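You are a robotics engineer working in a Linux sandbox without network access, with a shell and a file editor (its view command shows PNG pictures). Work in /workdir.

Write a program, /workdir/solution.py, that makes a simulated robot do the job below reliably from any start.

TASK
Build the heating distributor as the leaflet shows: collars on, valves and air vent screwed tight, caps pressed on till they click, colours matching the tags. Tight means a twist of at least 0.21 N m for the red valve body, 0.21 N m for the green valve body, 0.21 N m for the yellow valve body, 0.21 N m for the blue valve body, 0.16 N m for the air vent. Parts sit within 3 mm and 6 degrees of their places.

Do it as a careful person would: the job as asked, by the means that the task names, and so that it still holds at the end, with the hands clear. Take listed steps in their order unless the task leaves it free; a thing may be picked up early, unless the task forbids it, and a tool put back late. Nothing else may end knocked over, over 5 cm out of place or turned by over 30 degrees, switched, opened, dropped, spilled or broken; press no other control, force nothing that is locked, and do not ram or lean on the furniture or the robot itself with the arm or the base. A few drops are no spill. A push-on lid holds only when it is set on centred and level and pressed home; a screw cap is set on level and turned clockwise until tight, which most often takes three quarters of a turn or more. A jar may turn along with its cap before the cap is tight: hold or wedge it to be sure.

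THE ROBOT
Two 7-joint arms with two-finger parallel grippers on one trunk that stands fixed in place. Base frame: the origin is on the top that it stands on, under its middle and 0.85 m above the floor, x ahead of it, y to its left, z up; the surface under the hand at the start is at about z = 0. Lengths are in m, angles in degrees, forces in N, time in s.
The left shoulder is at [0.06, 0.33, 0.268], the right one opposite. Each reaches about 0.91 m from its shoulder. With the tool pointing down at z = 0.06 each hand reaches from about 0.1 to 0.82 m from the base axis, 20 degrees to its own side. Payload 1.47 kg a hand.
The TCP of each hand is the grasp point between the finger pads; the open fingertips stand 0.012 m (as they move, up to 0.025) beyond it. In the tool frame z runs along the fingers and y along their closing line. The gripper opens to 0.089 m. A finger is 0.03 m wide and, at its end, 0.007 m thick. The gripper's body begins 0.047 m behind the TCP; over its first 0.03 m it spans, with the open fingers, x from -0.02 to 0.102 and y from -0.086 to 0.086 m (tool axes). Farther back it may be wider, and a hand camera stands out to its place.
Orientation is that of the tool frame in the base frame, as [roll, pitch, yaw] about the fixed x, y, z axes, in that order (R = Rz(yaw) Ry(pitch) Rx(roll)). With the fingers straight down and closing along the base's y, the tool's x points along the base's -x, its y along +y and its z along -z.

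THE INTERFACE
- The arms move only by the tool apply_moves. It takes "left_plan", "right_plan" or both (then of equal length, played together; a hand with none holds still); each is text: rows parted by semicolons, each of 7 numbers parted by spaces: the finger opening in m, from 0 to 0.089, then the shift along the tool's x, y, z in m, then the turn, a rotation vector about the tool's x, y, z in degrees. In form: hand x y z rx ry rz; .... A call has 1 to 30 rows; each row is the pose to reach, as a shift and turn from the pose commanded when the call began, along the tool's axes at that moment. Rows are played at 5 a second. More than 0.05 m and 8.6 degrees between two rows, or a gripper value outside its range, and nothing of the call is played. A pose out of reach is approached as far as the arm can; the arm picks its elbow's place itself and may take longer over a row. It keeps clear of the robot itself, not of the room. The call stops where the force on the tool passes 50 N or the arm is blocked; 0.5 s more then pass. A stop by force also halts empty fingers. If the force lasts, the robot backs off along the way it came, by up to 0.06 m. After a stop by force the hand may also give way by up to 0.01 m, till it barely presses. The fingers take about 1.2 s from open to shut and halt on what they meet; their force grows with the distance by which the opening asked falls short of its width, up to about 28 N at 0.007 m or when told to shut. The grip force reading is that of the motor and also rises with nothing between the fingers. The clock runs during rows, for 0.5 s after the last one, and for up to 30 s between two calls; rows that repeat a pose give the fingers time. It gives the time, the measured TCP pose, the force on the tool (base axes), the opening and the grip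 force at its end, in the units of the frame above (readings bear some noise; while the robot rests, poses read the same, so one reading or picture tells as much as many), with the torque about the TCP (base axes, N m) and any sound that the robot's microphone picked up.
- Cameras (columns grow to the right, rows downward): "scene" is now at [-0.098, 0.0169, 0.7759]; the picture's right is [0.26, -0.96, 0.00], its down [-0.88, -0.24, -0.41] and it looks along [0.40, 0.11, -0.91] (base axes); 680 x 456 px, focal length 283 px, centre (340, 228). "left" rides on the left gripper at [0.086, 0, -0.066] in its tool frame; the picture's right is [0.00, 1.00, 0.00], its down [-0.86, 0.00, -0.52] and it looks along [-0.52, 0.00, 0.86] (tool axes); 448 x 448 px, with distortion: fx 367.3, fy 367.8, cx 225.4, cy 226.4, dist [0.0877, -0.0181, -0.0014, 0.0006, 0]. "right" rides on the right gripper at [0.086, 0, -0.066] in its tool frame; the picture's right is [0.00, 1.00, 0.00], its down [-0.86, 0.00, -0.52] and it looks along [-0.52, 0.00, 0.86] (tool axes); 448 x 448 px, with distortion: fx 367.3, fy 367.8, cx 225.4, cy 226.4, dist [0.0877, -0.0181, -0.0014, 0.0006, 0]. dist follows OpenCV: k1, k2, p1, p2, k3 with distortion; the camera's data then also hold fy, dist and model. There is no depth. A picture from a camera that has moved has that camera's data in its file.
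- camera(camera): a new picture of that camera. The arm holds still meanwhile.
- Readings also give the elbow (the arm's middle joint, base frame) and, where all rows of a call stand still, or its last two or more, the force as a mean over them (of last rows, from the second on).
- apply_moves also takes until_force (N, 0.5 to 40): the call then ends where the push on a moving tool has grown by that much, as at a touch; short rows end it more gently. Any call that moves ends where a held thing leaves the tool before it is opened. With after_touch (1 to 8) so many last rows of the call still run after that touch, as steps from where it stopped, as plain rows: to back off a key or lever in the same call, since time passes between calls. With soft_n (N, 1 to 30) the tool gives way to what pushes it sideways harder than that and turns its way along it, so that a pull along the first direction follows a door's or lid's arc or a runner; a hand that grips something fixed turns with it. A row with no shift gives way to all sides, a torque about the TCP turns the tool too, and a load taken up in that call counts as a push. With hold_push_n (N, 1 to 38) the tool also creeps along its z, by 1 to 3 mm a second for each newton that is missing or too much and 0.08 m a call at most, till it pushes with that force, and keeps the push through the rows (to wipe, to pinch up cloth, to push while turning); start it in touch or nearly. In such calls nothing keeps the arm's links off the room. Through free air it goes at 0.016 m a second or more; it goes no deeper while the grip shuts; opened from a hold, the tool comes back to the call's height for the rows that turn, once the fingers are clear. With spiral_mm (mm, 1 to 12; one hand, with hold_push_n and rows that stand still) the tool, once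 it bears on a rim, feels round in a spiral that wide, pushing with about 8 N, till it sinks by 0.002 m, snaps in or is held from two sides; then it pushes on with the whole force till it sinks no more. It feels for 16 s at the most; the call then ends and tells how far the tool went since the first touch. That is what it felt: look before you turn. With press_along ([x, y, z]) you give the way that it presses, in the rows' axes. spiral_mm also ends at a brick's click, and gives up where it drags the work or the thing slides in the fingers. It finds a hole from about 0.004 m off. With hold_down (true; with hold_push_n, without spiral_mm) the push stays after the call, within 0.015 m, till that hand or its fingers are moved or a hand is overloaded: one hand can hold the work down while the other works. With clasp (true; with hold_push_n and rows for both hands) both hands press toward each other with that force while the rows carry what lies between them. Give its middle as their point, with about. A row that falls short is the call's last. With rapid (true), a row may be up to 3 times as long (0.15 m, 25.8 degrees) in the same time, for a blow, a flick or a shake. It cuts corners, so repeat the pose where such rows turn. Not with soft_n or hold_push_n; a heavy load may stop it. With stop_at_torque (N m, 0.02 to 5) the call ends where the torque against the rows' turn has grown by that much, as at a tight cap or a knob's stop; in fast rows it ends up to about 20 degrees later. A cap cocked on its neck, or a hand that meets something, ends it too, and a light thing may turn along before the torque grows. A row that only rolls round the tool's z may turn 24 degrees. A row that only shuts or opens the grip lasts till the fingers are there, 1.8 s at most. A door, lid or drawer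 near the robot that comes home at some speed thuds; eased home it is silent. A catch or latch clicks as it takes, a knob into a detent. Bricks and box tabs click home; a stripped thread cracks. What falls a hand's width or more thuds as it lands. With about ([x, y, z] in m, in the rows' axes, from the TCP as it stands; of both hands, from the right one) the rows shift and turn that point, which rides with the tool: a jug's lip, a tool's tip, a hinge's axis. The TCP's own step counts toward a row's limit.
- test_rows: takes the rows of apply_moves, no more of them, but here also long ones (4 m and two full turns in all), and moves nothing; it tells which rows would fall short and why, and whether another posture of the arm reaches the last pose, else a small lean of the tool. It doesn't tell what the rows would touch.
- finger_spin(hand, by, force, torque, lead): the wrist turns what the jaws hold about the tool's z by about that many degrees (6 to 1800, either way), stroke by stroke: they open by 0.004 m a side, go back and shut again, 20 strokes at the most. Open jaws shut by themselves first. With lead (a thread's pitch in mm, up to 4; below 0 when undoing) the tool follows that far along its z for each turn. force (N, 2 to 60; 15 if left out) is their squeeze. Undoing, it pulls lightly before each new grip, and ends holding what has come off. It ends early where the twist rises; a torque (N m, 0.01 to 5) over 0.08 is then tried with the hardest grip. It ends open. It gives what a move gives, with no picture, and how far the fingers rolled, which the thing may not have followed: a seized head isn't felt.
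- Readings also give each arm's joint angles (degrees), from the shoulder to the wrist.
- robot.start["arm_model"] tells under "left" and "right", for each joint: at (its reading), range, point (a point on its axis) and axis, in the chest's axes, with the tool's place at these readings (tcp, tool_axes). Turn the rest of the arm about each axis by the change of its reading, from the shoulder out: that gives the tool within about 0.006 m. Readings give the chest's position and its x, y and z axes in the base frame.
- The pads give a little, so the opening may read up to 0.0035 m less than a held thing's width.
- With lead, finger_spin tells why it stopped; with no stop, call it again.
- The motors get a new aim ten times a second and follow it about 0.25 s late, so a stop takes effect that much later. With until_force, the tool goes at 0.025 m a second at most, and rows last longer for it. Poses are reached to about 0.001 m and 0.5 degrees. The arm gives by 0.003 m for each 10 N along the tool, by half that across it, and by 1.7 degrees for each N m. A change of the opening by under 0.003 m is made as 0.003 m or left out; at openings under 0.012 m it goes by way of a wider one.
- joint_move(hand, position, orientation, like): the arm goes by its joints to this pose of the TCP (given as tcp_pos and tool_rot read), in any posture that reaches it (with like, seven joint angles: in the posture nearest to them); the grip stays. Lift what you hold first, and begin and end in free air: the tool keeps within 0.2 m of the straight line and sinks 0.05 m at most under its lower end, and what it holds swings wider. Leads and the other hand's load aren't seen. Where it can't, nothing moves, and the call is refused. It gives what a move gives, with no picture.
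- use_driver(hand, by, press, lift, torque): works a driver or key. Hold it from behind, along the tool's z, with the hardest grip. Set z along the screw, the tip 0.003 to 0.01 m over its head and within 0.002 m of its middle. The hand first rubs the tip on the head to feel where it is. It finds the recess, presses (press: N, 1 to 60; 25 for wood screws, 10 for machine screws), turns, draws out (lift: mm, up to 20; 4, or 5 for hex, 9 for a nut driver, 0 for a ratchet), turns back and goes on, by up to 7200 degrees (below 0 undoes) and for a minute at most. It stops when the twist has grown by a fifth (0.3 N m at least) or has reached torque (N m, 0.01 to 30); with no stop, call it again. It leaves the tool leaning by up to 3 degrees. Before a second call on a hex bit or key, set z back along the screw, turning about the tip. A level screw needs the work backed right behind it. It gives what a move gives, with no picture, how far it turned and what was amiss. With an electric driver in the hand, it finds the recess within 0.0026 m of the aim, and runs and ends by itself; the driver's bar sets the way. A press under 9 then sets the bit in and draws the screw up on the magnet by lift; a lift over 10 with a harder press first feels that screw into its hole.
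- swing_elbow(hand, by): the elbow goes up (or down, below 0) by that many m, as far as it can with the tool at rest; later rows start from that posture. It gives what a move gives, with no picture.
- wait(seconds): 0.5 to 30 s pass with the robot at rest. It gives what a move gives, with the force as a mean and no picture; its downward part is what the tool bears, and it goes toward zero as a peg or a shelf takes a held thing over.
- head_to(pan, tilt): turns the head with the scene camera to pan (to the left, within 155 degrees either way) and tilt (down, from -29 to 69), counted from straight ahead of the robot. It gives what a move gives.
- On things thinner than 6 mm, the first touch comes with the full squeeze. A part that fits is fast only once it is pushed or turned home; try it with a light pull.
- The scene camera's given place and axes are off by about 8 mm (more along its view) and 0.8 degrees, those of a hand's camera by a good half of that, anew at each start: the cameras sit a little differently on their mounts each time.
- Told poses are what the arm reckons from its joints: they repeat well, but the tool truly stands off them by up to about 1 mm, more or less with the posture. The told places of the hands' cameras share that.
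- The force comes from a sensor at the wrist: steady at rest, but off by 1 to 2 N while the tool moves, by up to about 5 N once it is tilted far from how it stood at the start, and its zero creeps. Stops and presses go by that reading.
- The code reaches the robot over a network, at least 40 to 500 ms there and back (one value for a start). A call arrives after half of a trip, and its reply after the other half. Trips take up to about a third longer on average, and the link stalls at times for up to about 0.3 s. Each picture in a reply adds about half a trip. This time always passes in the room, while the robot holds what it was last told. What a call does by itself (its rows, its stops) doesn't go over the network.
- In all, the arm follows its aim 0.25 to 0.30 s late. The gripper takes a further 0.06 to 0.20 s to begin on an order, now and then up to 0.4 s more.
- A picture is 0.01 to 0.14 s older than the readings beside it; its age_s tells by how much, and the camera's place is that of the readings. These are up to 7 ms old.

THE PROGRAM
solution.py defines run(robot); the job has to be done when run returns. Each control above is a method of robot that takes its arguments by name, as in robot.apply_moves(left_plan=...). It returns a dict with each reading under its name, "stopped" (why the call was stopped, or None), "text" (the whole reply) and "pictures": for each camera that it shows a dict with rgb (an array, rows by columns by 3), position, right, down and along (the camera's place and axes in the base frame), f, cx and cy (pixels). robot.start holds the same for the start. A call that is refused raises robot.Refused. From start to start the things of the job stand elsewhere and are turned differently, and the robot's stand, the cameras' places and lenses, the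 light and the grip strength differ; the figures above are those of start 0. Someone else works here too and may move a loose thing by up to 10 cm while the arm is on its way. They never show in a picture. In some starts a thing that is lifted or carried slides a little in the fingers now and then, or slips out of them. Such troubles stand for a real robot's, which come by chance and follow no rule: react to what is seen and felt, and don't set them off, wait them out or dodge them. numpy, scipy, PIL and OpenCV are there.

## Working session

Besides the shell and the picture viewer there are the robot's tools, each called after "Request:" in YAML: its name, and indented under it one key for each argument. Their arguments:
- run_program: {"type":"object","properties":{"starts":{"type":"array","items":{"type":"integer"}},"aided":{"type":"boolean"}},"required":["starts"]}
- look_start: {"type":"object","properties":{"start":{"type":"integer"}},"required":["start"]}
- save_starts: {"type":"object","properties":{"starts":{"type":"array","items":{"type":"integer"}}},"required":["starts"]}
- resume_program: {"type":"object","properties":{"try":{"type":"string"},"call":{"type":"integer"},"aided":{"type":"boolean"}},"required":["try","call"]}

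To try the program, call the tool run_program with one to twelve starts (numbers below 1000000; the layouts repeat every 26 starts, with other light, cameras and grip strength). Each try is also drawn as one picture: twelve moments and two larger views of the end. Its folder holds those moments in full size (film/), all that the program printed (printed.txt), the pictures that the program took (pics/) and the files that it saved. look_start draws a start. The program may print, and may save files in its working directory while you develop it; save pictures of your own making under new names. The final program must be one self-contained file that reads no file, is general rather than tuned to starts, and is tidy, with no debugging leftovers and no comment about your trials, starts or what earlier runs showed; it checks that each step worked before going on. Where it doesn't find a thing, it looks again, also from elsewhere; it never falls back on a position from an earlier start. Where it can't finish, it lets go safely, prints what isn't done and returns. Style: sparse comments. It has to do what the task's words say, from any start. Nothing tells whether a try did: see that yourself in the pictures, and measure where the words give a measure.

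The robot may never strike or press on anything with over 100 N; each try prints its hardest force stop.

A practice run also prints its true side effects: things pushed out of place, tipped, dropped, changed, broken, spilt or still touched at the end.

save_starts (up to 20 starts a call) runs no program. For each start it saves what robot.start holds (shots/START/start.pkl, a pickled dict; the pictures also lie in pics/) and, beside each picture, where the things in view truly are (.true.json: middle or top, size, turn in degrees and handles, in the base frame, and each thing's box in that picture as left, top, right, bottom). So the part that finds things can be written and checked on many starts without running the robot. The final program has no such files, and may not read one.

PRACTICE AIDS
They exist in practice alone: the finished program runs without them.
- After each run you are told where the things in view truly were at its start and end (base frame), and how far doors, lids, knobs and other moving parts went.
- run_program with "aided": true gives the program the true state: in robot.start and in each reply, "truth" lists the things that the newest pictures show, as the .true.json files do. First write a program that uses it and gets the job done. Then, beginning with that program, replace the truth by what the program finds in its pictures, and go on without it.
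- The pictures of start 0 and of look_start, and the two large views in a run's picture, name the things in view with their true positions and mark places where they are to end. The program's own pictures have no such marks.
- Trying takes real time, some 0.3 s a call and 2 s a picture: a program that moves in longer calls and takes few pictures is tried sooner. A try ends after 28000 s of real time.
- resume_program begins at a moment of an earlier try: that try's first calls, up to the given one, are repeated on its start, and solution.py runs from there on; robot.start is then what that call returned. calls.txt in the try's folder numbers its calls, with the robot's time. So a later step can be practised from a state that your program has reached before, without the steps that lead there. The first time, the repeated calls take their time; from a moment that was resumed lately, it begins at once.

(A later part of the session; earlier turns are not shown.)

```bash
cd /workdir && cat src/g_bench.py
```

```text
# ---------------------------------------------------------------- what is known of the bench

# Keep-out zones of the workplace: the things along the back, the wall, the camera's pole and the shelves overhead.
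ROOM = [box((0.48, -2, 0), (1, 2, 0.27)), box((0.6, -2, 0), (1, 2, 1)), cylinder(0.06, 0, 0.85, Pose((-0.02, 0, 0))),
        box((0, 0.3, 0.69), (1, 2, 1)), box((0.38, -2, 0.87), (1, 2, 1))]
# Low things stand before these in places only: from which x on, and how high.
FRINGE = ((0.425, 0.035), (0.42, 0.072), (0.442, 0.108))
LEAFLET_Z, CLEAR_Z, HOVER_Z, CARRY_Z = 0.275, 0.138, 0.175, 0.195
EMPTY, SET_ON, DONE = range(3)


class Seat:
    """A place on the bar, with the heights of the part's foot: entering, set on and home."""

    def __init__(self, kind, x, entry, start, home):
        self.kind, self.x, self.entry, self.start, self.home = kind, x, entry, start, home
        self.state, self.z, self.misses = EMPTY, start, 0

    @property
    def pose(self):
        return Pose((self.x, 0, self.z))


def leaflet_seats(tags):
    return [*(Seat(COLLAR, x, STUD_Z, BOSS_Z, BOSS_Z) for x in STUD_X),
            *(Seat(VALVES[tag], x, STUD_Z, 0.082, 0.076) for x, tag in zip(STUD_X, tags)),
            Seat(VENT, VENT_X, VENT_STUD_Z, 0.072, 0.0653),
            *(Seat(CAPS[tag], x, 0.123, 0.113, 0.1105) for x, tag in zip(STUD_X, tags))]


def read_tags(bar, views):
    """The tags' colours from the inlet on, and the lead of that reading over the next best."""
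    patch = np.array([(x, y, 0) for x in np.linspace(-0.016, 0.016, 9) for y in np.linspace(-0.009, 0.009, 7)])
    votes, weights = np.zeros((4, 4)), np.full(4, 0.1)
    for view, (i, x) in product(views, enumerate(STUD_X)):
        tag = bar @ tag_pose(x)
        facing, uv = unit(view.pose.p - tag.p) @ tag.axis, view.project(tag(patch))
        if facing > 0.3 and view.shows(uv).all():
            votes[i] += [facing * sample(view.paints[colour], uv).mean() for colour in COLOURS]
            weights[i] += facing
    ranked = sorted((sum(votes[i, c] / weights[i] for i, c in enumerate(order)), order)
                    for order in permutations(range(4)))
    return [COLOURS[c] for c in ranked[-1][1]], ranked[-1][0] - ranked[-2][0]


class Bench:
    def __init__(self):
        self.bar, self.tags = None, COLOURS
        self.trays, self.parts, self.seats, self.cluttered = [], [], [], []

    @property
    def shape(self):
        """The bar with what is on it; the flats of what is screwed on may face anywhere."""
        prisms = bar_prisms(self.tags)
        for seat in self.seats:
            if seat.state != EMPTY:
                prisms += seat.kind.prisms(seat.pose)
        return Shape(prisms)

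    @property
    def leaflet(self):
        """The leaflet leans back beyond the tray on the right."""
        edge = min(tray(TRAY.points)[:, 1].min() for tray in self.trays) - 0.008
        return box((0, edge - 0.47, 0), (0.2, edge, 0.36), Pose((0.15, 0, 0), turn(Y, 36)))

    @property
    def aloft(self):
        """What the arms keep clear of on their way."""
        if not self.trays:
            return ROOM + [box((0.14, -2, 0), (1, 2, LEAFLET_Z))]
        return ROOM + [self.leaflet, box((0, -2, 0), (1, 2, CLEAR_Z))]

    def solids(self, *without, fringe=FRINGE):
        solids = ROOM + [self.leaflet] + [box((x, -2, 0), (1, 2, z)) for x, z in fringe]
        solids += [box(low - (0.001, 0.001, 0), high + (0.001, 0.001, 0), tray)
                   for tray in self.trays for low, high in tray_rims()]
        solids += [box((-0.115, -0.031, 0.028), (0.1, 0.049, 0.053), self.bar),
                   box((-0.156, -0.023, 0.019), (0.156, 0.023, 0.053), self.bar),
                   box((-0.156, -0.018, 0.02), (0.156, 0.018, BOSS_Z), self.bar)]
        solids += [box((x - 0.011, -y, 0), (x + 0.011, y, z), self.bar)
                   for x in FEET_X for y, z in ((0.065, 0.003), (0.021, 0.03))]
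        solids += [cylinder(0.009, BOSS_Z, STUD_Z, self.bar @ Pose((x, 0, 0)))
                   for x in (*STUD_X, VENT_X) if x not in without]
        mounted = [Part(s.kind, self.bar @ s.pose) for s in self.seats if s.state != EMPTY and s.x not in without]
        return solids + [solid for part in self.parts + mounted if part not in without for solid in part.solids()]

    def around(self, part, least):
        """What to keep clear of at a loose part. The fringe begins behind it; if need be, the hand feels its way in."""
        behind = part.balls(0)[:, 0].max() + part.kind.width / 2
        fringe, play = (FRINGE, 0.004) if least > 0 else (FRINGE[:1], 0.02)
        return self.solids(part, fringe=[(max(x, behind + play), z) for x, z in fringe])

    def floor(self, point):
        return TRAY_FLOOR if any((np.abs(tray.inverse(point)[:2]) < TRAY_HALF).all() for tray in self.trays) else 0.0

    def wanted(self, kind):
        return sum(seat.kind is kind and seat.state == EMPTY for seat in self.seats)

    def missing(self, kind):
        return max(self.wanted(kind) - sum(part.kind is kind and part.merit > 0.05 for part in self.parts), 0)

    def follow_bar(self, view):
        """Brings the bar's place up to date; tells whether it was found about where it stood."""
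        shape, fits = self.shape, []
        for shift in (0, -0.058, 0.058):
            pose = fit_flat(shape, [view], self.bar @ Pose((shift, 0, 0)), (9, 6, 4, 2.5, 1.5, 1))
            fits.append((agreement(shape, view, pose) - 0.04 * bool(shift), pose))
        quality, pose = max(fits, key=lambda entry: entry[0])
        print("   bar", np.round([f[0] for f in fits], 2), "moved", (1000 * self.bar.inverse(pose.p)[:2]).round(1), file=LOG)  #dbg
        if quality > 0.45:
            self.bar = pose
        return quality > 0.45

    def inspect(self, view, seat):
        """The seat's state as this view shows it."""
        kind, shape, fits = seat.kind, seat.kind.shape, []
        if kind is COLLAR:
            shape = Shape(shape.prisms, shape.solid + [rod("brass", 0.018, 0, 0.022)])
        spread = (0.0005, 0.0005, 0.003, 15 if kind.pitch else 0.1)
        for roll in (0, 30) if kind.pitch else (0,):
            def place(x):
                return self.bar @ Pose((seat.x + x[0], x[1], seat.z + x[2]), turn(Z, roll + x[3]))

            x = fit(shape, [view], lambda x: [view.pose.inverse @ place(x)], spread, (6, 4, 2.5, 1.5, 1))
            fits.append((agreement(shape, view, place(x)), seat.z + x[2] - seat.home))
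        quality, height = max(fits)
        # The boss under a collar has a collar's outline, so there the paint decides.
        facing = bearing(self.bar.inverse(view.pose.p) - seat.pose.p)
        wall = [(seat.pose @ Pose(R=turn(Z, facing + a)))((0.015, 0, z))
                for a in range(-50, 51, 20) for z in (0.003, 0.005, 0.007)]
        black = sample(view.paints["black"], view.project(self.bar(wall))).mean()
        there = black > 0.22 if kind is COLLAR else quality > 0.48
        print("   inspect", kind.name, "edge", round(quality, 2), "paint", round(sample(view.paints["black"], view.project(self.bar(wall))).mean(), 2), "dz", round(height * 1e3, 1), file=LOG)  #dbg
        return EMPTY if not there else SET_ON if height > 0.003 else DONE

    def follow_trays(self, views):
        """Only views that between them show a tray's whole rim are used, as shadows mislead otherwise."""
        for i, tray in enumerate(self.trays):
            shown = [view.shows(view.project(tray(TRAY.points))) for view in views]
            if np.any(shown, 0).mean() > 0.85:
                near = [view for view, rim in zip(views, shown) if rim.mean() > 0.3]
                pose = fit_flat(TRAY, near, tray, (4, 2.5, 1.5, 1), (0.004, 0.004, 1))
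                found = [(np.mean([agreement(TRAY, view, pose) for view in near]), pose)]
                for quality, pose in found if found[0][0] > 0.5 else find_trays(near):
                    if quality > 0.5 and flat_distance(pose.p, tray.p) < 0.12:
                        self.trays[i] = pose
                        break

    def note(self, view):
        """Brings the loose parts up to date, and returns those that this view shows."""
        kinds = list(dict.fromkeys(seat.kind for seat in self.seats if seat.state == EMPTY))
        covered = [self.bar(prism.corners) for prism in self.shape.solid if prism.corners[:, 2].max() > 0.005]
        seen = [part for part in find_parts(view, kinds, self.floor, covered, self.parts)
                if clearance(part.balls(0)[None], [self.leaflet])[0] > 0]
        for part in seen:
            part.merit += 0.5 * (0.4 - np.linalg.norm(part.middle - view.pose.p)) - 0.15 * (not view.mount.measured)
        for part in self.parts:
            in_view = view.shows(view.project(part.middle + 0.03 * vec(X, -X, Y, -Y))).all()
            if in_view and not any(part.overlaps(s) and s.kind is part.kind for s in seen):
                part.merit -= 0.3
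        for part in seen:
            rivals = [old for old in self.parts if old.overlaps(part)]
            for old in rivals:
                if old.kind is part.kind:
                    part.failed, part.handled, part.snags = old.failed, old.handled, old.snags
            if all(old.merit < part.merit + 0.2 for old in rivals):
                self.parts = [old for old in self.parts if old not in rivals] + [part]
        kept = []
        for part in sorted(self.parts, key=lambda part: -part.merit):
            if part.merit > (-0.2 if sum(k.kind is part.kind for k in kept) < self.wanted(part.kind) else 0.2):
                kept.append(part)
        self.parts = kept
        return seen

    def forget(self, part):
        self.parts = [old for old in self.parts if not old.overlaps(part)]

    def remoteness(self, spot):
        """A toll for setting a part down towards the borders of the work area."""
        low, high = sorted(tray.p[1] for tray in self.trays)
        return 400 * (max(abs(spot[0] - 0.27) - 0.03, 0) + max(low - spot[1], spot[1] - high, 0))

    def free_spots(self):
        ends = [tray(TRAY.points)[:, 1] for tray in self.trays]
        xs, ys = np.arange(0.17, 0.37, 0.025), np.arange(np.min(ends), np.max(ends), 0.025)
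        grid = vec(*product(xs, ys, [0.01], [0.034]))
        clutter = [cylinder(0.035, 0, 0.05, Pose(spot)) for spot in self.cluttered]
        gap = clearance(grid[:, None], self.solids() + clutter)
        return [(vec(x, y, self.floor(vec(x, y, 0))), g) for (x, y, _, _), g in zip(grid, gap) if g > 0]


# ---------------------------------------------------------------- grasps

Grasp = namedtuple("Grasp", "pose width toll flips opening room", defaults=(None, None))


def pinch(point, lowest, width, heading, tilt, lean=0, shift=0):
    """The tool's pose with its pads on the point, shifted along their edge, and their lowest corner at this height."""
    R = tool_axes(heading, tilt, lean)
    point = point + shift * R[:, 0]
    depth = (point[2] - lowest - 0.015 * abs(R[2, 0]) - (width / 2 + 0.012) * abs(R[2, 1])) / -R[2, 2]
    return Pose(point + R[:, 2] * (depth - fingertip(width)), R)


def bite(pose, part):
    """How far the fingertips' edge reaches under the axis of a lying part, where that is at its full girth."""
    kind = part.kind
    edge = pose(np.outer(np.linspace(-0.015, 0.015, 31), X) + fingertip(kind.girth) * Z)
    shoulder = max(z1 for _, width, _, z1, *taper in kind.pieces if width >= kind.girth and not taper)
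    return (part.middle[2] - edge[part.pose.inverse(edge)[:, 2] < shoulder, 2]).max(initial=0)


def grasps(part):
    """The ways to take a part, each with a toll for what makes it second best."""
    kind, axis, middle = part.kind, part.pose.axis, part.middle
    if abs(axis[2]) > 0.7:
        foot = middle - kind.height / 2 * Z
        point, lowest = foot + (kind.hold + min(0.008, kind.height / 2)) * Z, foot[2] + kind.hold
        styles = [(0, 0, 0), (12, 0, 30), (-12, 0, 30)]
        styles += [(0, shift, 2500 * abs(shift)) for shift in (-0.008, -0.004, 0.004, 0.008)]
        styles += [] if kind is COLLAR else [(24, 0, 40), (-24, 0, 40)]
        styles += [(30, 0.008, 150), (45, 0.009, 170)]
        for heading, (tilt, shift, toll) in product(range(0, 360, 10), styles):
            toll += 100 * (axis[2] < 0 or bool(toll and kind.pitch))
            yield Grasp(pinch(point, lowest, kind.girth, heading, tilt, 0, shift), kind.girth, toll, False)
        for heading in range(0, 360, 10) if axis[2] < 0 else ():
            yield Grasp(pinch(middle, foot[2] + 0.002, kind.girth, heading, -35), kind.girth, 0, True)
        # A collar that is hemmed in is taken by its wall, with a finger's corner in the bore.
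        for heading, side in product(range(0, 360, 15), (-1, 1)) if kind is COLLAR else ():
            R = tool_axes(heading, 40)
            yield Grasp(Pose(foot + 0.0035 * Z - R @ (-0.0143, side * 0.0116, fingertip(0)), R), 0.007, 130, False)
        return
    floor = middle[2] - kind.width / 2
    slants = [(0, 0), (15, 0), (-15, 0), (0, 14), (0, -14), *product((8, -8), (12, -12))]
    slants += [(30, 0), (45, 0), (0, 26), (0, -26), (25, 20), (25, -20)]
    for lowest, shift in product((0.002, 0.0095), (0, -0.006, 0.006, 0.012)):
        along = 0.47 * kind.height + shift
        point, toll = part.pose(along * Z), 1500 * abs(shift) + 3000 * (lowest - 0.002)
        width = 0.0323 if kind.sort == "valve" else kind.girth
        for tilt in (-35, -29, -23):
            pose = pinch(point, floor + lowest, width, bearing(-axis), tilt)
            depth = bite(pose, part)
            # Once the part is tipped up, the hand has to stay off the table.
            if 470 * along - tilt > 39 and depth > 0.0005:
                yield Grasp(pose, width, toll + 35 + tilt + 12000 * max(0.003 - depth, 0), True)
        for way, (tilt, lean) in product((axis, -axis), slants if lowest < 0.005 else slants[:1]):
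            pose = pinch(point, floor + lowest, width, bearing(way), tilt, lean)
            if tilt < 20 or bite(pose, part) > 0.002:
                yield Grasp(pose, width, toll + 110 + abs(tilt) + 3 * abs(lean) + 50 * (tilt > 20), False)
    for lowest, side, tilt in product((0.002, 0.0095), (-90, 90), (0, 25, 45)):
        by_ends = pinch(middle, floor + lowest, kind.height, bearing(axis) + side, tilt, 0, tilt / 7000)
        if tilt < 20 or lowest < 0.005:
            yield Grasp(by_ends, kind.height, 170 + 3000 * lowest + tilt, False)


def next_grasp(part, heading):
    """The grasp that brings a part on: from straight above if it stands, else one that can tip it up."""
    kind, axis, middle = part.kind, part.pose.axis, part.middle
    if axis[2] > 0.7:
        return pinch(middle, middle[2] - kind.height / 2 + kind.hold, kind.girth, heading, 0)
    if axis[2] < -0.7:
        return pinch(middle, middle[2] - kind.height / 2 + 0.002, kind.girth, heading, -35)
    return pinch(middle, middle[2] - kind.width / 2 + 0.002, kind.girth, bearing(-axis), -29 if kind.pitch else -35)


def approaches(poses, middles, aloft):
    """The paths to these grasps; where the camera comes in low, they begin straight above the part if there is room."""
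    above = [Pose((*middle[:2], HOVER_Z), tool_axes(heading_of(pose))) for pose, middle in zip(poses, middles)]
    return [[hover if room > 0.002 and pose.R[2, 0] < -0.1 else backed(pose, HOVER_Z), backed(pose, HOVER_Z), pose]
            for pose, hover, room in zip(poses, above, hand_room(above, 0.045, aloft) if poses else ())]


def clear_grasps(part, solids, least, like=None):
    """The grasps that leave the hand this much room, each with the best opening to come in with."""
    options = [grasp for grasp in grasps(part) if like is None or turn_between(grasp.pose, like) < 35]
    found = []
    for width in {grasp.width for grasp in options}:
        alike = [grasp for grasp in options if grasp.width == width]
        ends = [grasp.pose for grasp in alike]
        entries = [pose + -back * pose.axis for pose in ends for back in (0, 0.012, 0.03, 0.07, 0.12)]
        plays = vec(0.002, 0.0035, 0.005, 0.007)
        room = vec(*(hand_room(entries, width + 2 * play, solids).reshape(len(alike), -1).min(1) for play in plays))
        room = np.minimum(room, hand_room(ends, width, solids))
        for grasp, gaps in zip(alike, room.T):
            best = np.argmax(np.minimum(gaps, plays) + 0.01 * plays)
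            margin = min(gaps[best], plays[best])
            if margin > least:
                toll = grasp.toll + 4000 * (0.007 - margin) + 20000 * max(0.003 - margin, 0)
                toll += 45 * sum(abs(grasp.pose.R[:, 1] @ failed.R[:, 1]) > 0.94 for failed in part.failed)
                found.append(grasp._replace(toll=toll, opening=width + 2 * plays[best], room=margin))
    return sorted(found, key=lambda grasp: grasp.toll)
```

```bash
cd /workdir && cat src/h_job.py | head -420
```

```text
# ---------------------------------------------------------------- the job

Pick = namedtuple("Pick", "arm part grasps ways user")


class Job:
    def __init__(self, robot):
        self.link, self.bench = Link(robot), Bench()
        self.arms = left, right = Arm(self.link, "left"), Arm(self.link, "right")
        left.other, right.other = right, left
        self.busy, self.lost = set(self.arms), np.zeros(3)
        self.searches = self.in_vain = 0

    def nearest(self, point):
        return sorted(self.arms, key=lambda arm: flat_distance(arm.chain.shoulder, point))

    def park(self, arm):
        postures = (np.r_[PARKED, roll] for roll in sorted(range(-120, 121, 40), key=lambda roll: abs(roll - arm.q[6])))
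        arm.travel([Way(0, 0, arm.chain.pose(q), q) for q in postures], self.bench.aloft)
        self.busy.discard(arm)

    def use(self, arm):
        if arm.other in self.busy:
            self.park(arm.other)
        self.busy.add(arm)

    def peer(self, arm, target, distance, dip, headings):
        """A picture of the target from one of these headings; None if the arm can't get there."""
        self.use(arm)
        aloft = self.bench.aloft
        ways = arm.ways([[look_pose(target, distance, heading, dip)] for heading in headings], aloft, aloft)
        if not ways:
            return None
        arm.travel(ways, aloft)
        return arm.look()

    # ------------------------------------------------------------ looking round

    def sweep(self, x, ys):
        views = [self.peer(self.nearest((x, y))[0], vec(x, y, 0), 0.44, 88, range(-90, 91, 15)) for y in ys]
        return [view for view in views if view]

    def survey(self):
        bench, views = self.bench, []
        for x, ys in ((0.27, (-0.5, -0.28, -0.06, 0.14, 0.36, 0.58, 0.78)), (0.24, np.arange(0.7, -0.65, -0.21)),
                      (0.31, np.arange(-0.6, 0.9, 0.16))):
            views += self.sweep(x, ys)
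            bench.bar, quality = find_bar(bench.shape, views)
            trays = [pose for quality, pose in find_trays(views)[:2] if quality > 0.52]
            print("survey", round(quality, 2), bench.bar.p.round(3), bearing(bench.bar.R[:, 0]).round(), [t.p.round(3) for t in trays], file=LOG)  #dbg
            if quality > 0.54 and len(trays) == 2:
                break
        else:
            raise Trouble("the bar and the two trays were not found")
        bench.trays = trays
        for arm in self.nearest(self.nearest(bench.bar.p)[0].chain.shoulder * -1):
            if flat_distance(arm.chain.shoulder, bench.bar.p) < 0.66:
                views += self.calibrate(arm)
        bench.tags, lead = read_tags(bench.bar, views)
        for distance in (0.24, 0.3, 0.35):
            if lead < 0.3:
                headings = bearing(bench.bar.R[:, 1]) + np.arange(-45, 46, 15)
                view = self.peer(self.nearest(bench.bar.p)[0], bench.bar.p, distance, 62, headings)
                views += [view] if view and bench.follow_bar(view) else []
                bench.tags, lead = read_tags(bench.bar, views)
        print("tags", bench.tags, round(lead, 2), file=LOG)  #dbg
        if lead < 0.15:
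            raise Trouble("the tags could not be read")
        return views

    def calibrate(self, arm):
        """Finds how the hand's camera sits, from pictures of the bar taken from several sides."""
        bench, side = self.bench, np.sign(arm.chain.shoulder[1])
        for attempt in range(3):
            outward, views = bearing(bench.bar.p - arm.chain.shoulder) + 20 * attempt, []
            for heading, distance, dip in ((-75, 0.27, 75), (-15, 0.23, 58), (45, 0.23, 60),
                                           (105, 0.27, 80), (160, 0.27, 70), (15, 0.32, 85)):
                if len(views) < 4:
                    headings = outward + side * heading + vec(-15, 0, 15)
                    view = self.peer(arm, bench.bar.p + TUBE_Z * Z, distance, dip, headings)
                    views += [view] if view else []
            if len(views) < 3:
                return []
            bar, shape = bench.bar, bench.shape
            x = fit(shape, views, lambda x: [(v.told @ nudge(x[3:])).inverse @ bar @ on_table(*x[:3]) for v in views],
                    (0.006, 0.006, 2, 0.004, 0.004, 0.008, 0.4, 0.4, 0.4), (12, 9, 6, 4, 3, 2, 1.5, 1, 1))
            arm.mount.fix, bench.bar = nudge(x[3:]), bar @ on_table(*x[:3])
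            print("calib", arm.side, (x * vec(1e3, 1e3, 1, 1e3, 1e3, 1e3, 1, 1, 1)).round(1), [round(agreement(shape, v, bench.bar), 2) for v in views], file=LOG)  #dbg
            if min(agreement(shape, view, bench.bar) for view in views) > 0.45:
                arm.mount.measured = True
                return views
            arm.mount.fix = Pose()
            self.seek_bar(arm)
        raise Trouble(f"the {arm.side} camera could not be calibrated")

    def seek_bar(self, arm):
        bench, views = self.bench, []
        for shift in (0, 0.12, -0.12, 0.25, -0.25):
            view = self.peer(arm, vec(0.26, bench.bar.p[1] + shift, 0), 0.42, 88, range(0, 360, 30))
            if view:
                views.append(view)
                pose, quality = find_bar(bench.shape, views)
                if quality > 0.54:
                    bench.bar = pose
                    return
        raise Trouble("the bar was not found")

    def search(self, kinds):
        """Looks for missing parts, first where one was lost, from another height and side each time."""
        bench, self.searches, self.in_vain = self.bench, self.searches + 1, self.in_vain + 1
        distance, dip, x = ((0.4, 88, 0.27), (0.3, 75, 0.3), (0.3, 80, 0.14), (0.36, 65, 0.25))[(self.in_vain - 1) % 4]
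        near, missing = self.lost * vec(1, 1, 0), sum(map(bench.missing, kinds))
        places = [vec(x, y, 0) for y in np.arange(-0.6, 0.95, 0.45 * distance) if y > bench.leaflet.pose.p[1] + 0.2]
        for place in [near] + sorted(places, key=lambda place: flat_distance(place, near)):
            for arm in self.nearest(place):
                view = self.peer(arm, place, distance, dip, 70 * self.searches + np.arange(-75, 76, 25))
                if view:
                    print("   search", place.round(2), [(p.kind.name, p.middle.round(3).tolist(), p.pose.axis.round(1).tolist(), round(p.merit, 2)) for p in self.review(view) if p.kind in kinds], "call", CALLS[0], file=LOG); break  #dbg
                    self.review(view)
                    break
            if sum(map(bench.missing, kinds)) < missing:
                self.in_vain = 0
                return

    def review(self, view):
        bench = self.bench
        if view.mount.measured:
            bench.follow_trays([view])
            tube = bench.bar(np.outer(np.linspace(-0.15, 0.15, 10), X) + TUBE_Z * Z)
            if view.shows(view.project(tube)).mean() > 0.45:
                bench.follow_bar(view)
        return bench.note(view)

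    # ------------------------------------------------------------ taking and putting down

    def strain_at(self, arm, seat):
        """How hard it is for the arm to work at the seat."""
        top = self.bench.bar((seat.x, 0, 0))
        paths = [[Pose(top + z * Z, tool_axes(heading)) for z in (CARRY_Z, 0.11)] for heading in range(0, 360, 30)]
        return np.sort(arm.strain(paths, ROOM))[1] if arm.mount.measured else np.inf

    def plan(self, parts, fits, least):
        """The easiest of the parts to take, and how; fits pairs the arms with the seats that they can work at."""
        bench = self.bench
        solids = {part: bench.around(part, least) for part in parts}
        ranked = [(clear_grasps(part, solids[part], least), part) for part in parts]
        ranked = sorted((entry for entry in ranked if entry[0]),
                        key=lambda entry: entry[0][0].toll + 30 * entry[1].handled - 60 * min(entry[1].merit, 0.3))
        for options, part in ranked:
            users = [arm for arm in self.arms if any(user is arm and seat.kind is part.kind for user, seat in fits)]
            for arm in sorted(self.nearest(part.middle), key=lambda arm: arm not in users):
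                self.use(arm)
                for batch in (options[:40], options[40:240], options[240:]):
                    tolls = vec(*(grasp.toll for grasp in batch))
                    tolls += 15 * min(part.handled, 4) * arm.random.random(len(batch))
                    paths = approaches([grasp.pose for grasp in batch], [part.middle] * len(batch), bench.aloft)
                    ways = arm.ways(paths, solids[part], bench.aloft, tolls)
                    if ways:
                        return Pick(arm, part, batch, ways, arm.other if users == [arm.other] else arm)
        return None

    def take(self, plan, least):
        """Looks at the part from above, grips it and lifts it; returns the grasp used."""
        bench, arm, part = self.bench, plan.arm, plan.part
        part.handled, self.lost, self.link.heard = part.handled + 1, part.middle, ""
        grasp = plan.grasps[arm.travel(plan.ways, bench.aloft).index]
        seen = [p for p in self.review(arm.look()) if p.kind is part.kind and p.overlaps(part) and p.merit > 0]
        print("   hover", part.kind.name, [(round(p.merit, 2), (1000 * (p.middle - part.middle)).round(1).tolist()) for p in seen], file=LOG)  #dbg
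        if not seen:
            raise Trouble(f"the {part.kind.name} is not where it was")
        part = seen[0]
        bench.forget(part)
        bench.parts.append(part)
        solids = bench.around(part, least)
        options = [g for g in clear_grasps(part, solids, least - 0.001, grasp.pose) if g.toll < grasp.toll + 60]
        options.sort(key=lambda g: g.toll + 0.5 * turn_between(g.pose, grasp.pose))
        grasp = next((g for g in options if arm.can_follow([backed(g.pose, HOVER_Z), g.pose], solids)), None)
        if grasp is None:
            raise Trouble(f"there is no room for the fingers at the {part.kind.name}")
        print("   grasp", arm.side[0], plan.user.side[0], part.kind.name, part.middle.round(4), part.pose.axis.round(2), "toll", round(grasp.toll), "room", round(grasp.room * 1e3, 1), "open", round(grasp.opening, 4), "tilt", round(angle_between(grasp.pose.axis, -Z)), grasp.flips, file=LOG)  #dbg
        part.failed.append(grasp.pose)
        arm.settle(backed(grasp.pose, HOVER_Z - 0.01), grasp.opening)
        idle = arm.weight
        touched = arm.feel(grasp.pose.p, 0.024, 5, grasp.pose.axis)
        if not arm.is_at(grasp.pose, 0.0025 if touched else 0.004, 4):
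            raise Trouble(f"the fingers did not get round the {part.kind.name}")
        arm.grip(0)
        at_grip, width = arm.pose, arm.width
        if not max(grasp.width - 0.008, 0.002) < width < grasp.width + 0.0035:
            raise Trouble(f"the {part.kind.name} was not gripped")
        self.try_lift(arm, part, idle)
        arm.held, arm.gripped = Part(part.kind, centred(at_grip.inverse @ part.pose, part.kind)), width
        arm.held.handled = part.handled - 1
        bench.forget(part)
        self.withdraw(arm)
        self.check_hold(arm)
        return grasp

    def try_lift(self, arm, part, idle):
        """Lifts the gripped part a little, and sets it back if it brings something heavy along."""
        low = arm.pose
        if arm.slide(low + -0.012 * low.axis, 0.006):
            raise Trouble(f"the {part.kind.name} did not come up")
        print("   lift", round(arm.weight - idle, 1), file=LOG)  #dbg
        if arm.weight - idle > 2.3:
            self.link.call("wait", seconds=0.5)
            if arm.weight - idle > 2.3:
                arm.slide(low, 0.004)
                part.snags += 1
                if part.snags > 1:
                    raise Impasse(f"a {part.kind.name} is jammed on something and can't be lifted by itself")
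                raise Trouble(f"the {part.kind.name} is caught on something")

    def withdraw(self, arm):
        """Lifts the hand clear of everything on the table."""
        pose = arm.pose
        if pose.p[2] < 0.07 and pose.axis[2] < -0.65 and arm.slide(backed(pose, 0.09)):
            self.check_hold(arm)
            raise Trouble(f"the {arm.side} hand was stopped as it drew back")
        arm.rise(CARRY_Z if arm.held else max(HOVER_Z, CARRY_Z if pose.axis[2] > -0.8 else 0))

    def placings(self, arm, tip, taker):
        """Ways to set the held part on a free spot where the taker can pick it up well, and the tool's poses there."""
        bench, held = self.bench, arm.held
        kind, solids = held.kind, bench.solids()
        closing = arm.pose.R[:, 1]
        tool = Pose(R=aligning(closing, closing * vec(1, 1, 0)) @ turn(closing, tip) @ arm.pose.R)
        axis = (tool @ held.pose).axis
        lying = abs(axis[2]) < 0.7
        tool = Pose(R=aligning(axis, unit(axis * vec(1, 1, 0)) if lying else np.sign(axis[2]) * Z) @ tool.R)
        tool = tool + ((kind.width if lying else kind.height) / 2 * Z - tool(held.middle))
        options = [(Pose(spot, turn(Z, yaw)) @ tool, gap)
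                   for spot, gap in bench.free_spots() for yaw in range(0, 360, 20)]
        options = [options[i] for i in arm.random.permutation(len(options))[:900]]
        ends, gaps = [end for end, _ in options], vec(*(gap for _, gap in options))
        then = [next_grasp(Part(kind, end @ held.pose), arm.random.uniform(0, 360)) for end in ends]
        room = hand_room(ends, arm.width + 0.014, solids)
        if taker:
            room = np.minimum(room, hand_room(then, kind.girth + 0.012, solids))
        good = np.flatnonzero(room > 0.003)[:300]
        tolls = 4000 * np.maximum(0.012 - room[good], 0) + 2000 * np.maximum(0.02 - gaps[good], 0)
        tolls += vec(*(bench.remoteness(ends[i](held.middle)) for i in good))
        if taker:
            paths = approaches([then[i] for i in good], [ends[i](held.middle) for i in good], bench.aloft)
            tolls += taker.strain(paths, solids)
        ends, tolls = [ends[i] for i in good[np.isfinite(tolls)]], tolls[np.isfinite(tolls)]
        paths = [[end + (CARRY_Z + 0.01 - end.p[2]) * Z, end + 0.08 * Z, end] for end in ends]
        return arm.ways(paths, solids, bench.aloft, tolls), ends

    def put_down(self, arm, flip, user):
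        """Sets the held part down for the user, tipped up by a quarter turn if flip."""
        bench, held = self.bench, arm.held
        for tip, taker in product((90, 0) if flip else (0,), (user, user.other, None)):
            ways, ends = self.placings(arm, tip, taker)
            if ways:
                break
        way = arm.travel(ways, bench.aloft)
        end = ends[way.index]
        print("   put", tip, taker and taker.side, "at", end(held.middle).round(3), "tool z", end.axis.round(2), "cost", round(way.cost), file=LOG)  #dbg
        self.check_hold(arm)
        arm.settle(way.pose, within=0.002)
        if not arm.feel(end.p + 0.02 * Z, 0, 6):
            arm.settle(end + 0.02 * Z, within=0.002)
            arm.feel(end.p - 0.005 * Z, 0.025, 4)
        self.check_hold(arm)
        print("      down", round(1e3 * (arm.pose.p[2] - end.p[2]), 1), file=LOG)  #dbg
        if arm.pose.p[2] > end.p[2] + 0.012:
            bench.cluttered.append(end(held.middle) * vec(1, 1, 0))
            raise Trouble(f"something is in the way of the {held.kind.name}")
        placed = Part(held.kind, arm.pose @ held.pose, 0.3)
        placed.handled = held.handled
        arm.grip(arm.width + 0.014)
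        arm.held = None
        bench.parts.append(placed)
        self.withdraw(arm)

    def check_hold(self, arm):
        if arm.lost_hold:
            raise Trouble(f"the {arm.held.kind.name} slipped out of the fingers")

    # ------------------------------------------------------------ mounting

    def mount(self, arm, seats):
        """Sets the held part on the first of the seats that it can be brought to."""
        bench, kind = self.bench, arm.held.kind
        seat = min(seats, key=lambda seat: (seat.misses, seat.x))
        for attempt in range(4):
            def over(yaw, z):
                return bench.bar @ Pose((seat.x, 0, z), turn(Z, yaw)) @ arm.held.pose.inverse

            solids, yaws = bench.solids(seat.x), np.arange(0, 360, 15)
            room = hand_room([over(yaw, seat.start) for yaw in yaws], kind.girth + 0.012, solids)
            yaws, room = yaws[room > 0.001], room[room > 0.001]
            tolls = 3000 * np.maximum(0.01 - room, 0) + 40 * attempt * arm.random.random(len(yaws))
            paths = [[over(yaw, CLEAR_Z + 0.012), over(yaw, seat.start)] for yaw in yaws]
            arm.travel(arm.ways(paths, solids, bench.aloft, tolls), bench.aloft)
            self.check_hold(arm)
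            view = arm.look()
            if not measure_held(arm, view, 0.15 if attempt else 0.03):
                raise Trouble(f"the {kind.name} has shifted in the fingers")
            view.block(moved_balls(arm.pose, arm.load))
            if not bench.follow_bar(view):
                self.seek_bar(arm)
            elif self.set_on(arm, seat):
                return seat
            else:
                seat.misses += 1
                self.withdraw(arm)
        raise Trouble(f"the {kind.name} did not go onto its place")

    def set_on(self, arm, seat):
        """Lowers the held part onto the seat; tells whether it came to rest at the right height."""
        held, stud = arm.held, self.bench.bar((seat.x, 0, 0))
        axis = (arm.pose @ held.pose).axis
        tool = Pose(R=aligning(axis, Z) @ arm.pose.R)
        tool = tool + (stud - tool(held.pose.p))
        arm.settle(tool + max(seat.entry + 0.012, CLEAR_Z) * Z)
        if arm.feel(tool.p + (seat.entry + 0.008) * Z, 0, 5):
            return False
        # Each miss tells where the stud is not, and a touch on its chamfer that it is near.
        spots = 0.0004 * vec(*product(range(-12, 13), range(-12, 13), [0]))
        belief, heights = (1 + (np.linalg.norm(spots, axis=1) / 0.0015) ** 2) ** -2.0, []
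        for _ in range(8):
            aim = tool + spots[np.argmax(belief)]
            arm.settle(aim + (seat.entry + 0.007) * Z, within=0.0015)
            touched = arm.feel(aim.p + (seat.start - 0.006) * Z, 0.04, 6)
            foot = arm.pose(held.pose.p)
            print("   set_on", held.kind.name, "x", seat.x, "aim", (1e3 * spots[np.argmax(belief)][:2]).round(1), "at", (1e3 * (foot - stud)).round(1), "touched", touched, "stud", stud.round(4), file=LOG)  #dbg
            self.check_hold(arm)
            if not touched or not seat.start - 0.004 < foot[2] < seat.entry + 0.004:
                break
            if foot[2] < seat.start + min(0.55 * (seat.entry - seat.start), 0.005):
                seat.state, seat.z, arm.held = SET_ON, np.clip(foot[2], seat.home, seat.start + 0.001), None
                return True
            heights = sorted(heights + [foot[2] - seat.entry])
            if len(heights) > 3 and heights[-1] - heights[-3] < 0.0005 and abs(heights[-2]) > 0.0014:
                # A picture leaves open how far along its line of sight the part sits; the stud's flat top tells.
                sight = held.middle - CAMERA_AT
                held.pose += sight * heights[-2] / -(arm.pose.R @ sight)[2]
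                break
            off = flat_distance(spots.T, foot - stud)
            if foot[2] < seat.entry - 0.0007:
                belief *= 0.02 + ramp(off, 0.0006, 0.0014) * ramp(off, 0.003, 0.002)
            else:
                belief *= 0.02 + ramp(off, 0.001, 0.0022)
            arm.rise(aim.p[2] + seat.entry + 0.007)
        return False

    def upright_at(self, arm, seat, tips, opening):
        """The tool straight over the seat at its present heading, with the fingertips at this height."""
        return Pose(self.bench.bar((seat.x, 0, tips + fingertip(opening))), tool_axes(heading_of(arm.pose)))

    def regrip(self, arm, seat, height, opening, back):
        """Lets go, rolls back, and takes hold again this far up the part; returns the idle torque."""
        arm.grip(opening)
        if arm.roll(max(arm.arc(self.bench.solids(seat.x), opening)[0], -back)):
            raise Trouble("the hand was stopped as it rolled back")
        arm.settle(self.upright_at(arm, seat, seat.z + height, seat.kind.girth), within=0.001)
        idle = arm.twist
        arm.grip(0)
        if not -0.003 < arm.width - seat.kind.girth < 0.007:
            raise Trouble(f"the {seat.kind.name} is not on its stud")
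        return idle

    def screw(self, arm, seat):
        """Turns the part in, stroke by stroke, and tightens it."""
        kind, solids = seat.kind, self.bench.solids(seat.x)
        loose, turned, stops = kind.girth + 0.009, 0, 0
        while turned < 2500 and stops < 6:
            arm.slide(arm.pose + -0.0015 * Z)
            before, ahead = heading_of(arm.pose), arm.arc(solids, loose)[1]
            stopped = arm.roll(ahead, stop_at_torque=0.1)
            stroke = (before - heading_of(arm.pose) + 10) % 360 - 10
            turned, seat.z = turned + max(stroke, 30), max(seat.z - kind.pitch * stroke / 360, seat.home)
            print("   stroke", round(stroke), "of", ahead, "stopped", stopped, "T", arm.read("ft_torque"), "F", arm.read("contact_force"), "z", arm.pose.p[2].round(4), "total", round(turned), file=LOG)  #dbg
            if stopped or arm.twist > 0.1:
                stops += 1
                if self.tighten(arm, seat):
                    arm.grip(loose + 0.005)
                    seat.z = seat.home
                    return
            self.regrip(arm, seat, kind.hold + 0.001, loose, 330)
        raise Trouble(f"the {kind.name} does not get tight")

    def tighten(self, arm, seat):
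        """Small turns until the wrist reads well over the twist asked for; a valve is held by its flats.

        A torque stop leaves the hand springing back, so plain steps come last."""
        kind, goal = seat.kind, 1.6 * seat.kind.tight
        height, opening, steps = (0.006, 0.04, 32) if kind.sort == "valve" else (kind.hold, kind.girth + 0.009, 9)
        ahead = arm.arc(self.bench.solids(seat.x), opening)[1]
        idle = self.regrip(arm, seat, height, opening, max(110 - ahead, 0))
        if not arm.roll(30, 1, stop_at_torque=0.1) and arm.twist - idle < 0.08:
            return False
        twists = [arm.twist - idle]
        while twists[-1] < goal and len(twists) <= steps:
            arm.roll(np.clip((goal + 0.04 - twists[-1]) / 0.1, 1, 2))
            twists.append(arm.twist - idle)
        print("      twists", np.round(twists, 2).tolist(), "w", arm.width, file=LOG)  #dbg
        return max(twists[-3:]) > 1.3 * kind.tight

    def press(self, arm, seat):
        """Presses the cap home with the shut fingertips."""
        top = seat.home + seat.kind.height
        for attempt in range(3):
            if attempt == 0:
                arm.rise(top + 0.018 + fingertip(0))
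            above = self.upright_at(arm, seat, top + 0.014, 0)
            arm.settle(above)
            arm.grip(0)
            arm.play([(0, 0, 0, z, 0, 0, 0) for z in np.r_[0.004, np.arange(0.008, 0.034, 0.0015)]], until_force=38)
            print("   press", repr(self.link.heard), "tips", round(arm.pose.p[2] - 0.025, 4), "F", arm.read("contact_force"), file=LOG)  #dbg
            if "snap" in self.link.heard or "click" in self.link.heard:
                seat.z = seat.home
                return
        raise Trouble(f"the {seat.kind.name} did not click")

    def fasten(self, arm, seat):
        if seat.kind.pitch:
            self.screw(arm, seat)
```

```bash
cd /workdir && sed -n 420,700p src/h_job.py
```

```text
            self.screw(arm, seat)
        else:
            arm.grip(seat.kind.girth + 0.012)
            if seat.kind.sort == "cap":
                self.press(arm, seat)
        self.withdraw(arm)
        self.verify(arm, seat)

    def verify(self, arm, seat, fastened=True):
        """Looks whether the part is home, and from other sides before believing that it is not."""
        bench, states = self.bench, []
        for swing in (0, 60, -120):
            view = arm.look() if not swing else self.peer(
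                arm, bench.bar(seat.pose.p + 0.015 * Z), 0.2, 50, heading_of(arm.pose) + swing + np.arange(-45, 46, 15))
            if view and bench.follow_bar(view):
                states.append(bench.inspect(view, seat))
                if states[-1] == DONE:
                    break
        seat.state = min(max(states, default=SET_ON), DONE if fastened else SET_ON)
        if seat.state != DONE:
            seat.z = seat.start
            raise Trouble(f"the {seat.kind.name} is not home")

    def revisit(self, seat):
        """Goes back to a part that is set on but not yet fastened."""
        bench, kind = self.bench, seat.kind
        arm = min(self.arms, key=lambda arm: self.strain_at(arm, seat))
        self.use(arm)
        solids, opening, tips = bench.solids(seat.x), kind.girth + 0.012, seat.z + kind.hold + 0.001
        point = bench.bar((seat.x, 0, tips + fingertip(opening)))
        lows = [Pose(point, tool_axes(heading)) for heading in range(0, 360, 15)]
        tolls = 3000 * np.maximum(0.01 - hand_room(lows, opening, solids), 0) + 20 * arm.random.random(len(lows))
        arm.travel(arm.ways([[backed(low, CARRY_Z), low] for low in lows], solids, bench.aloft, tolls), bench.aloft)
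        view = arm.look()
        if not bench.follow_bar(view):
            return self.seek_bar(arm)
        if kind is COLLAR or bench.inspect(view, seat) == EMPTY:
            return self.verify(arm, seat, fastened=kind is COLLAR)
        low = self.upright_at(arm, seat, tips, opening)
        arm.settle(backed(low, CARRY_Z - 0.005), opening)
        if kind.pitch:
            if arm.feel(low.p, 0.03, 5):
                raise Trouble(f"the fingers met something at the {kind.name}")
            self.regrip(arm, seat, kind.hold + 0.001, opening, 330)
        self.fasten(arm, seat)

    # ------------------------------------------------------------ the steps

    def advance(self, seats):
        """One move towards filling these seats."""
        bench = self.bench
        for seat in seats:
            if seat.state == SET_ON:
                return self.revisit(seat)
        empty = [seat for seat in seats if seat.state == EMPTY]
        kinds = {seat.kind for seat in empty}
        parts = [part for part in bench.parts if part.kind in kinds]
        if not parts or any(map(bench.missing, kinds)) and not self.in_vain:
            if self.in_vain >= 8:
                raise Impasse(f"a {next(filter(bench.missing, kinds)).name} can't be found")
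            return self.search(kinds)
        strains = {(arm, seat): self.strain_at(arm, seat) for arm in self.arms for seat in empty}
        fits = {(arm, seat) for (arm, seat), strain in strains.items() if strain < strains[arm.other, seat] + 70}
        if not fits:
            raise Trouble(f"neither arm reaches the place of the {empty[0].kind.name}")
        blockers = [other for other in bench.parts if other not in parts
                    and any(flat_distance(other.middle, part.middle) < 0.07 for part in parts)]
        for choice, least in ((parts, 0.0015), (blockers, 0.0015), (parts, -0.001)):
            plan = self.plan(choice, fits, least)
            if plan:
                break
        else:
            for part in parts:
                bench.forget(part)
            raise Trouble(f"the fingers can't get at the {parts[0].kind.name}")
        grasp = self.take(plan, least)
        arm, kind = plan.arm, plan.part.kind
        slant = angle_between(grasp.pose.axis, -Z)
        handy = slant < 5 and abs(arm.held.middle[0]) < 0.002 if kind.pitch else slant < 27
        places = [seat for seat in empty if seat.kind is kind and (arm, seat) in fits]
        if places and arm.holds_upright and grasp.width == kind.girth and handy:
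            self.fasten(arm, self.mount(arm, places))
        else:
            self.put_down(arm, grasp.flips, plan.user)

    def note_loss(self, arm):
        """A part that is lost over the bar may have landed on its place, so that is visited first."""
        for seat in self.bench.seats:
            near = flat_distance(self.bench.bar(seat.pose.p), arm.pose.p) < 0.1
            if near and seat.state == EMPTY and seat.kind is arm.held.kind:
                seat.state, seat.z = SET_ON, seat.start
        self.lost, self.in_vain, arm.held = arm.pose.p, 0, None

    def empty_hand(self, arm, anywhere):
        if arm.held and anywhere and not arm.lost_hold:
            arm.feel(arm.pose.p * vec(1, 1, 0), 0.04, 4)
        if arm.held and anywhere or arm.lost_hold:
            self.note_loss(arm)
        if not arm.held and arm.opening == 0:
            arm.grip(min(arm.width + 0.012, OPEN))
        self.withdraw(arm)
        if arm.held:
            self.put_down(arm, False, arm)

    def recover(self):
        """Brings both hands up, empty."""
        for arm in self.arms:
            for attempt in range(4):
                try:
                    self.empty_hand(arm, attempt > 2)
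                    break
                except Trouble as trouble:
                    print(trouble)
                    print("TROUBLE in recover", trouble, "call", CALLS[0], file=LOG)  #dbg

    def take_stock(self):
        bench, views = self.bench, self.survey()
        bench.seats, self.lost = leaflet_seats(bench.tags), bench.bar.p
        bench.follow_trays([view for view in views if view.mount.measured])
        for view in views:
            if any(viewing([view], tray.p, 260) for tray in bench.trays):
                bench.note(view)
        print("parts", [(p.kind.name, p.middle.round(3).tolist(), round(p.merit, 2)) for p in bench.parts], file=LOG)  #dbg

    def build(self):
        self.take_stock()
        for sort in ("collar", "valve", "air vent", "cap"):
            seats = [seat for seat in self.bench.seats if seat.kind.sort == sort]
            for _ in range(10 + 6 * len(seats)):
                if all(seat.state == DONE for seat in seats):
                    break
                try:
                    print("t", self.link.reading["clock"], "call", CALLS[0], [s.state for s in self.bench.seats], file=LOG)  #dbg
                    self.advance(seats)
                except Trouble as trouble:
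                    print(f"{trouble}; trying again")
                    print("TROUBLE", trouble, "call", CALLS[0], file=LOG)  #dbg
                    if STOP_AT_TROUBLE(trouble): return  #dbg
                    self.recover()
            else:
                return

    def leave(self):
        self.recover()
        for arm in list(self.busy):
            self.park(arm)


def centred(pose, kind):
    """A part's pose in the tool's frame once the jaws have squared it up."""
    part, axis = Part(kind, pose), pose.axis
    square = unit(axis * (vec(1, 0, 1) if abs(axis[1]) < 0.7 else Y))
    R = aligning(axis, square) @ pose.R
    return Pose(part.middle * vec(1, abs(part.middle[1]) > 0.008, 1) - R[:, 2] * kind.height / 2, R)


def measure_held(arm, view, lead):
    """Finds how the part sits between the fingers, and tells whether that is clear.

    A slip is believed only where it fits the picture better by lead."""
    held, local = arm.held, view.pose.inverse @ arm.pose
    kind, middle, fits = held.kind, held.middle, []
    rolls = (0, 30) if kind.pitch else (0,)
    narrow, wide = (0.0015, 0.001, 0.0006, 1), (0.003, 0.001, 0.003, 5)
    for (slip, spread), roll in product(((0, narrow), (0, wide), (0.005, wide)), rolls):
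        def place(x):
            about_middle = Pose(middle + (x[0], x[1], x[2] + slip), turn(Y, x[3]))
            return about_middle @ (held.pose + -middle) @ Pose(R=turn(Z, roll + x[4]))

        x = fit(kind.shape, [view], lambda x: [local @ place(x)], (*spread, 15 if kind.pitch else 0.1),
                (7, 5, 3, 2, 1.3, 1))
        fits.append((agreement(kind.shape, view, arm.pose @ place(x)), place(x), x + (0, 0, slip, 0, roll)))
    steady, slipped = (max(some, key=lambda entry: entry[0]) for some in (fits[:len(rolls)], fits[len(rolls):]))
    moved = abs(slipped[2][2]) > 0.002 or abs(slipped[2][3]) > 3
    quality, pose, _ = slipped if moved and slipped[0] > steady[0] + lead else steady
    print("   held", kind.name, [(round(f[0], 2), (f[2] * vec(1e3, 1e3, 1e3, 1, 1)).round(1).tolist()) for f in (steady, slipped)], "SLIP" if pose is slipped[1] else "", file=LOG)  #dbg
    if quality > 0.3:
        held.pose = pose
    return quality > 0.3


def run(robot):
    job = Job(robot)
    for stage in (job.build, job.leave):
        try:
            stage()
        except (Trouble, Impasse) as trouble:
            print(trouble)
    seats = job.bench.seats
    undone = [seat.kind.name for seat in seats if seat.state != DONE] if seats else ["everything"]
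    print("Not done: " + ", ".join(undone) if undone else "The distributor is built.")
```

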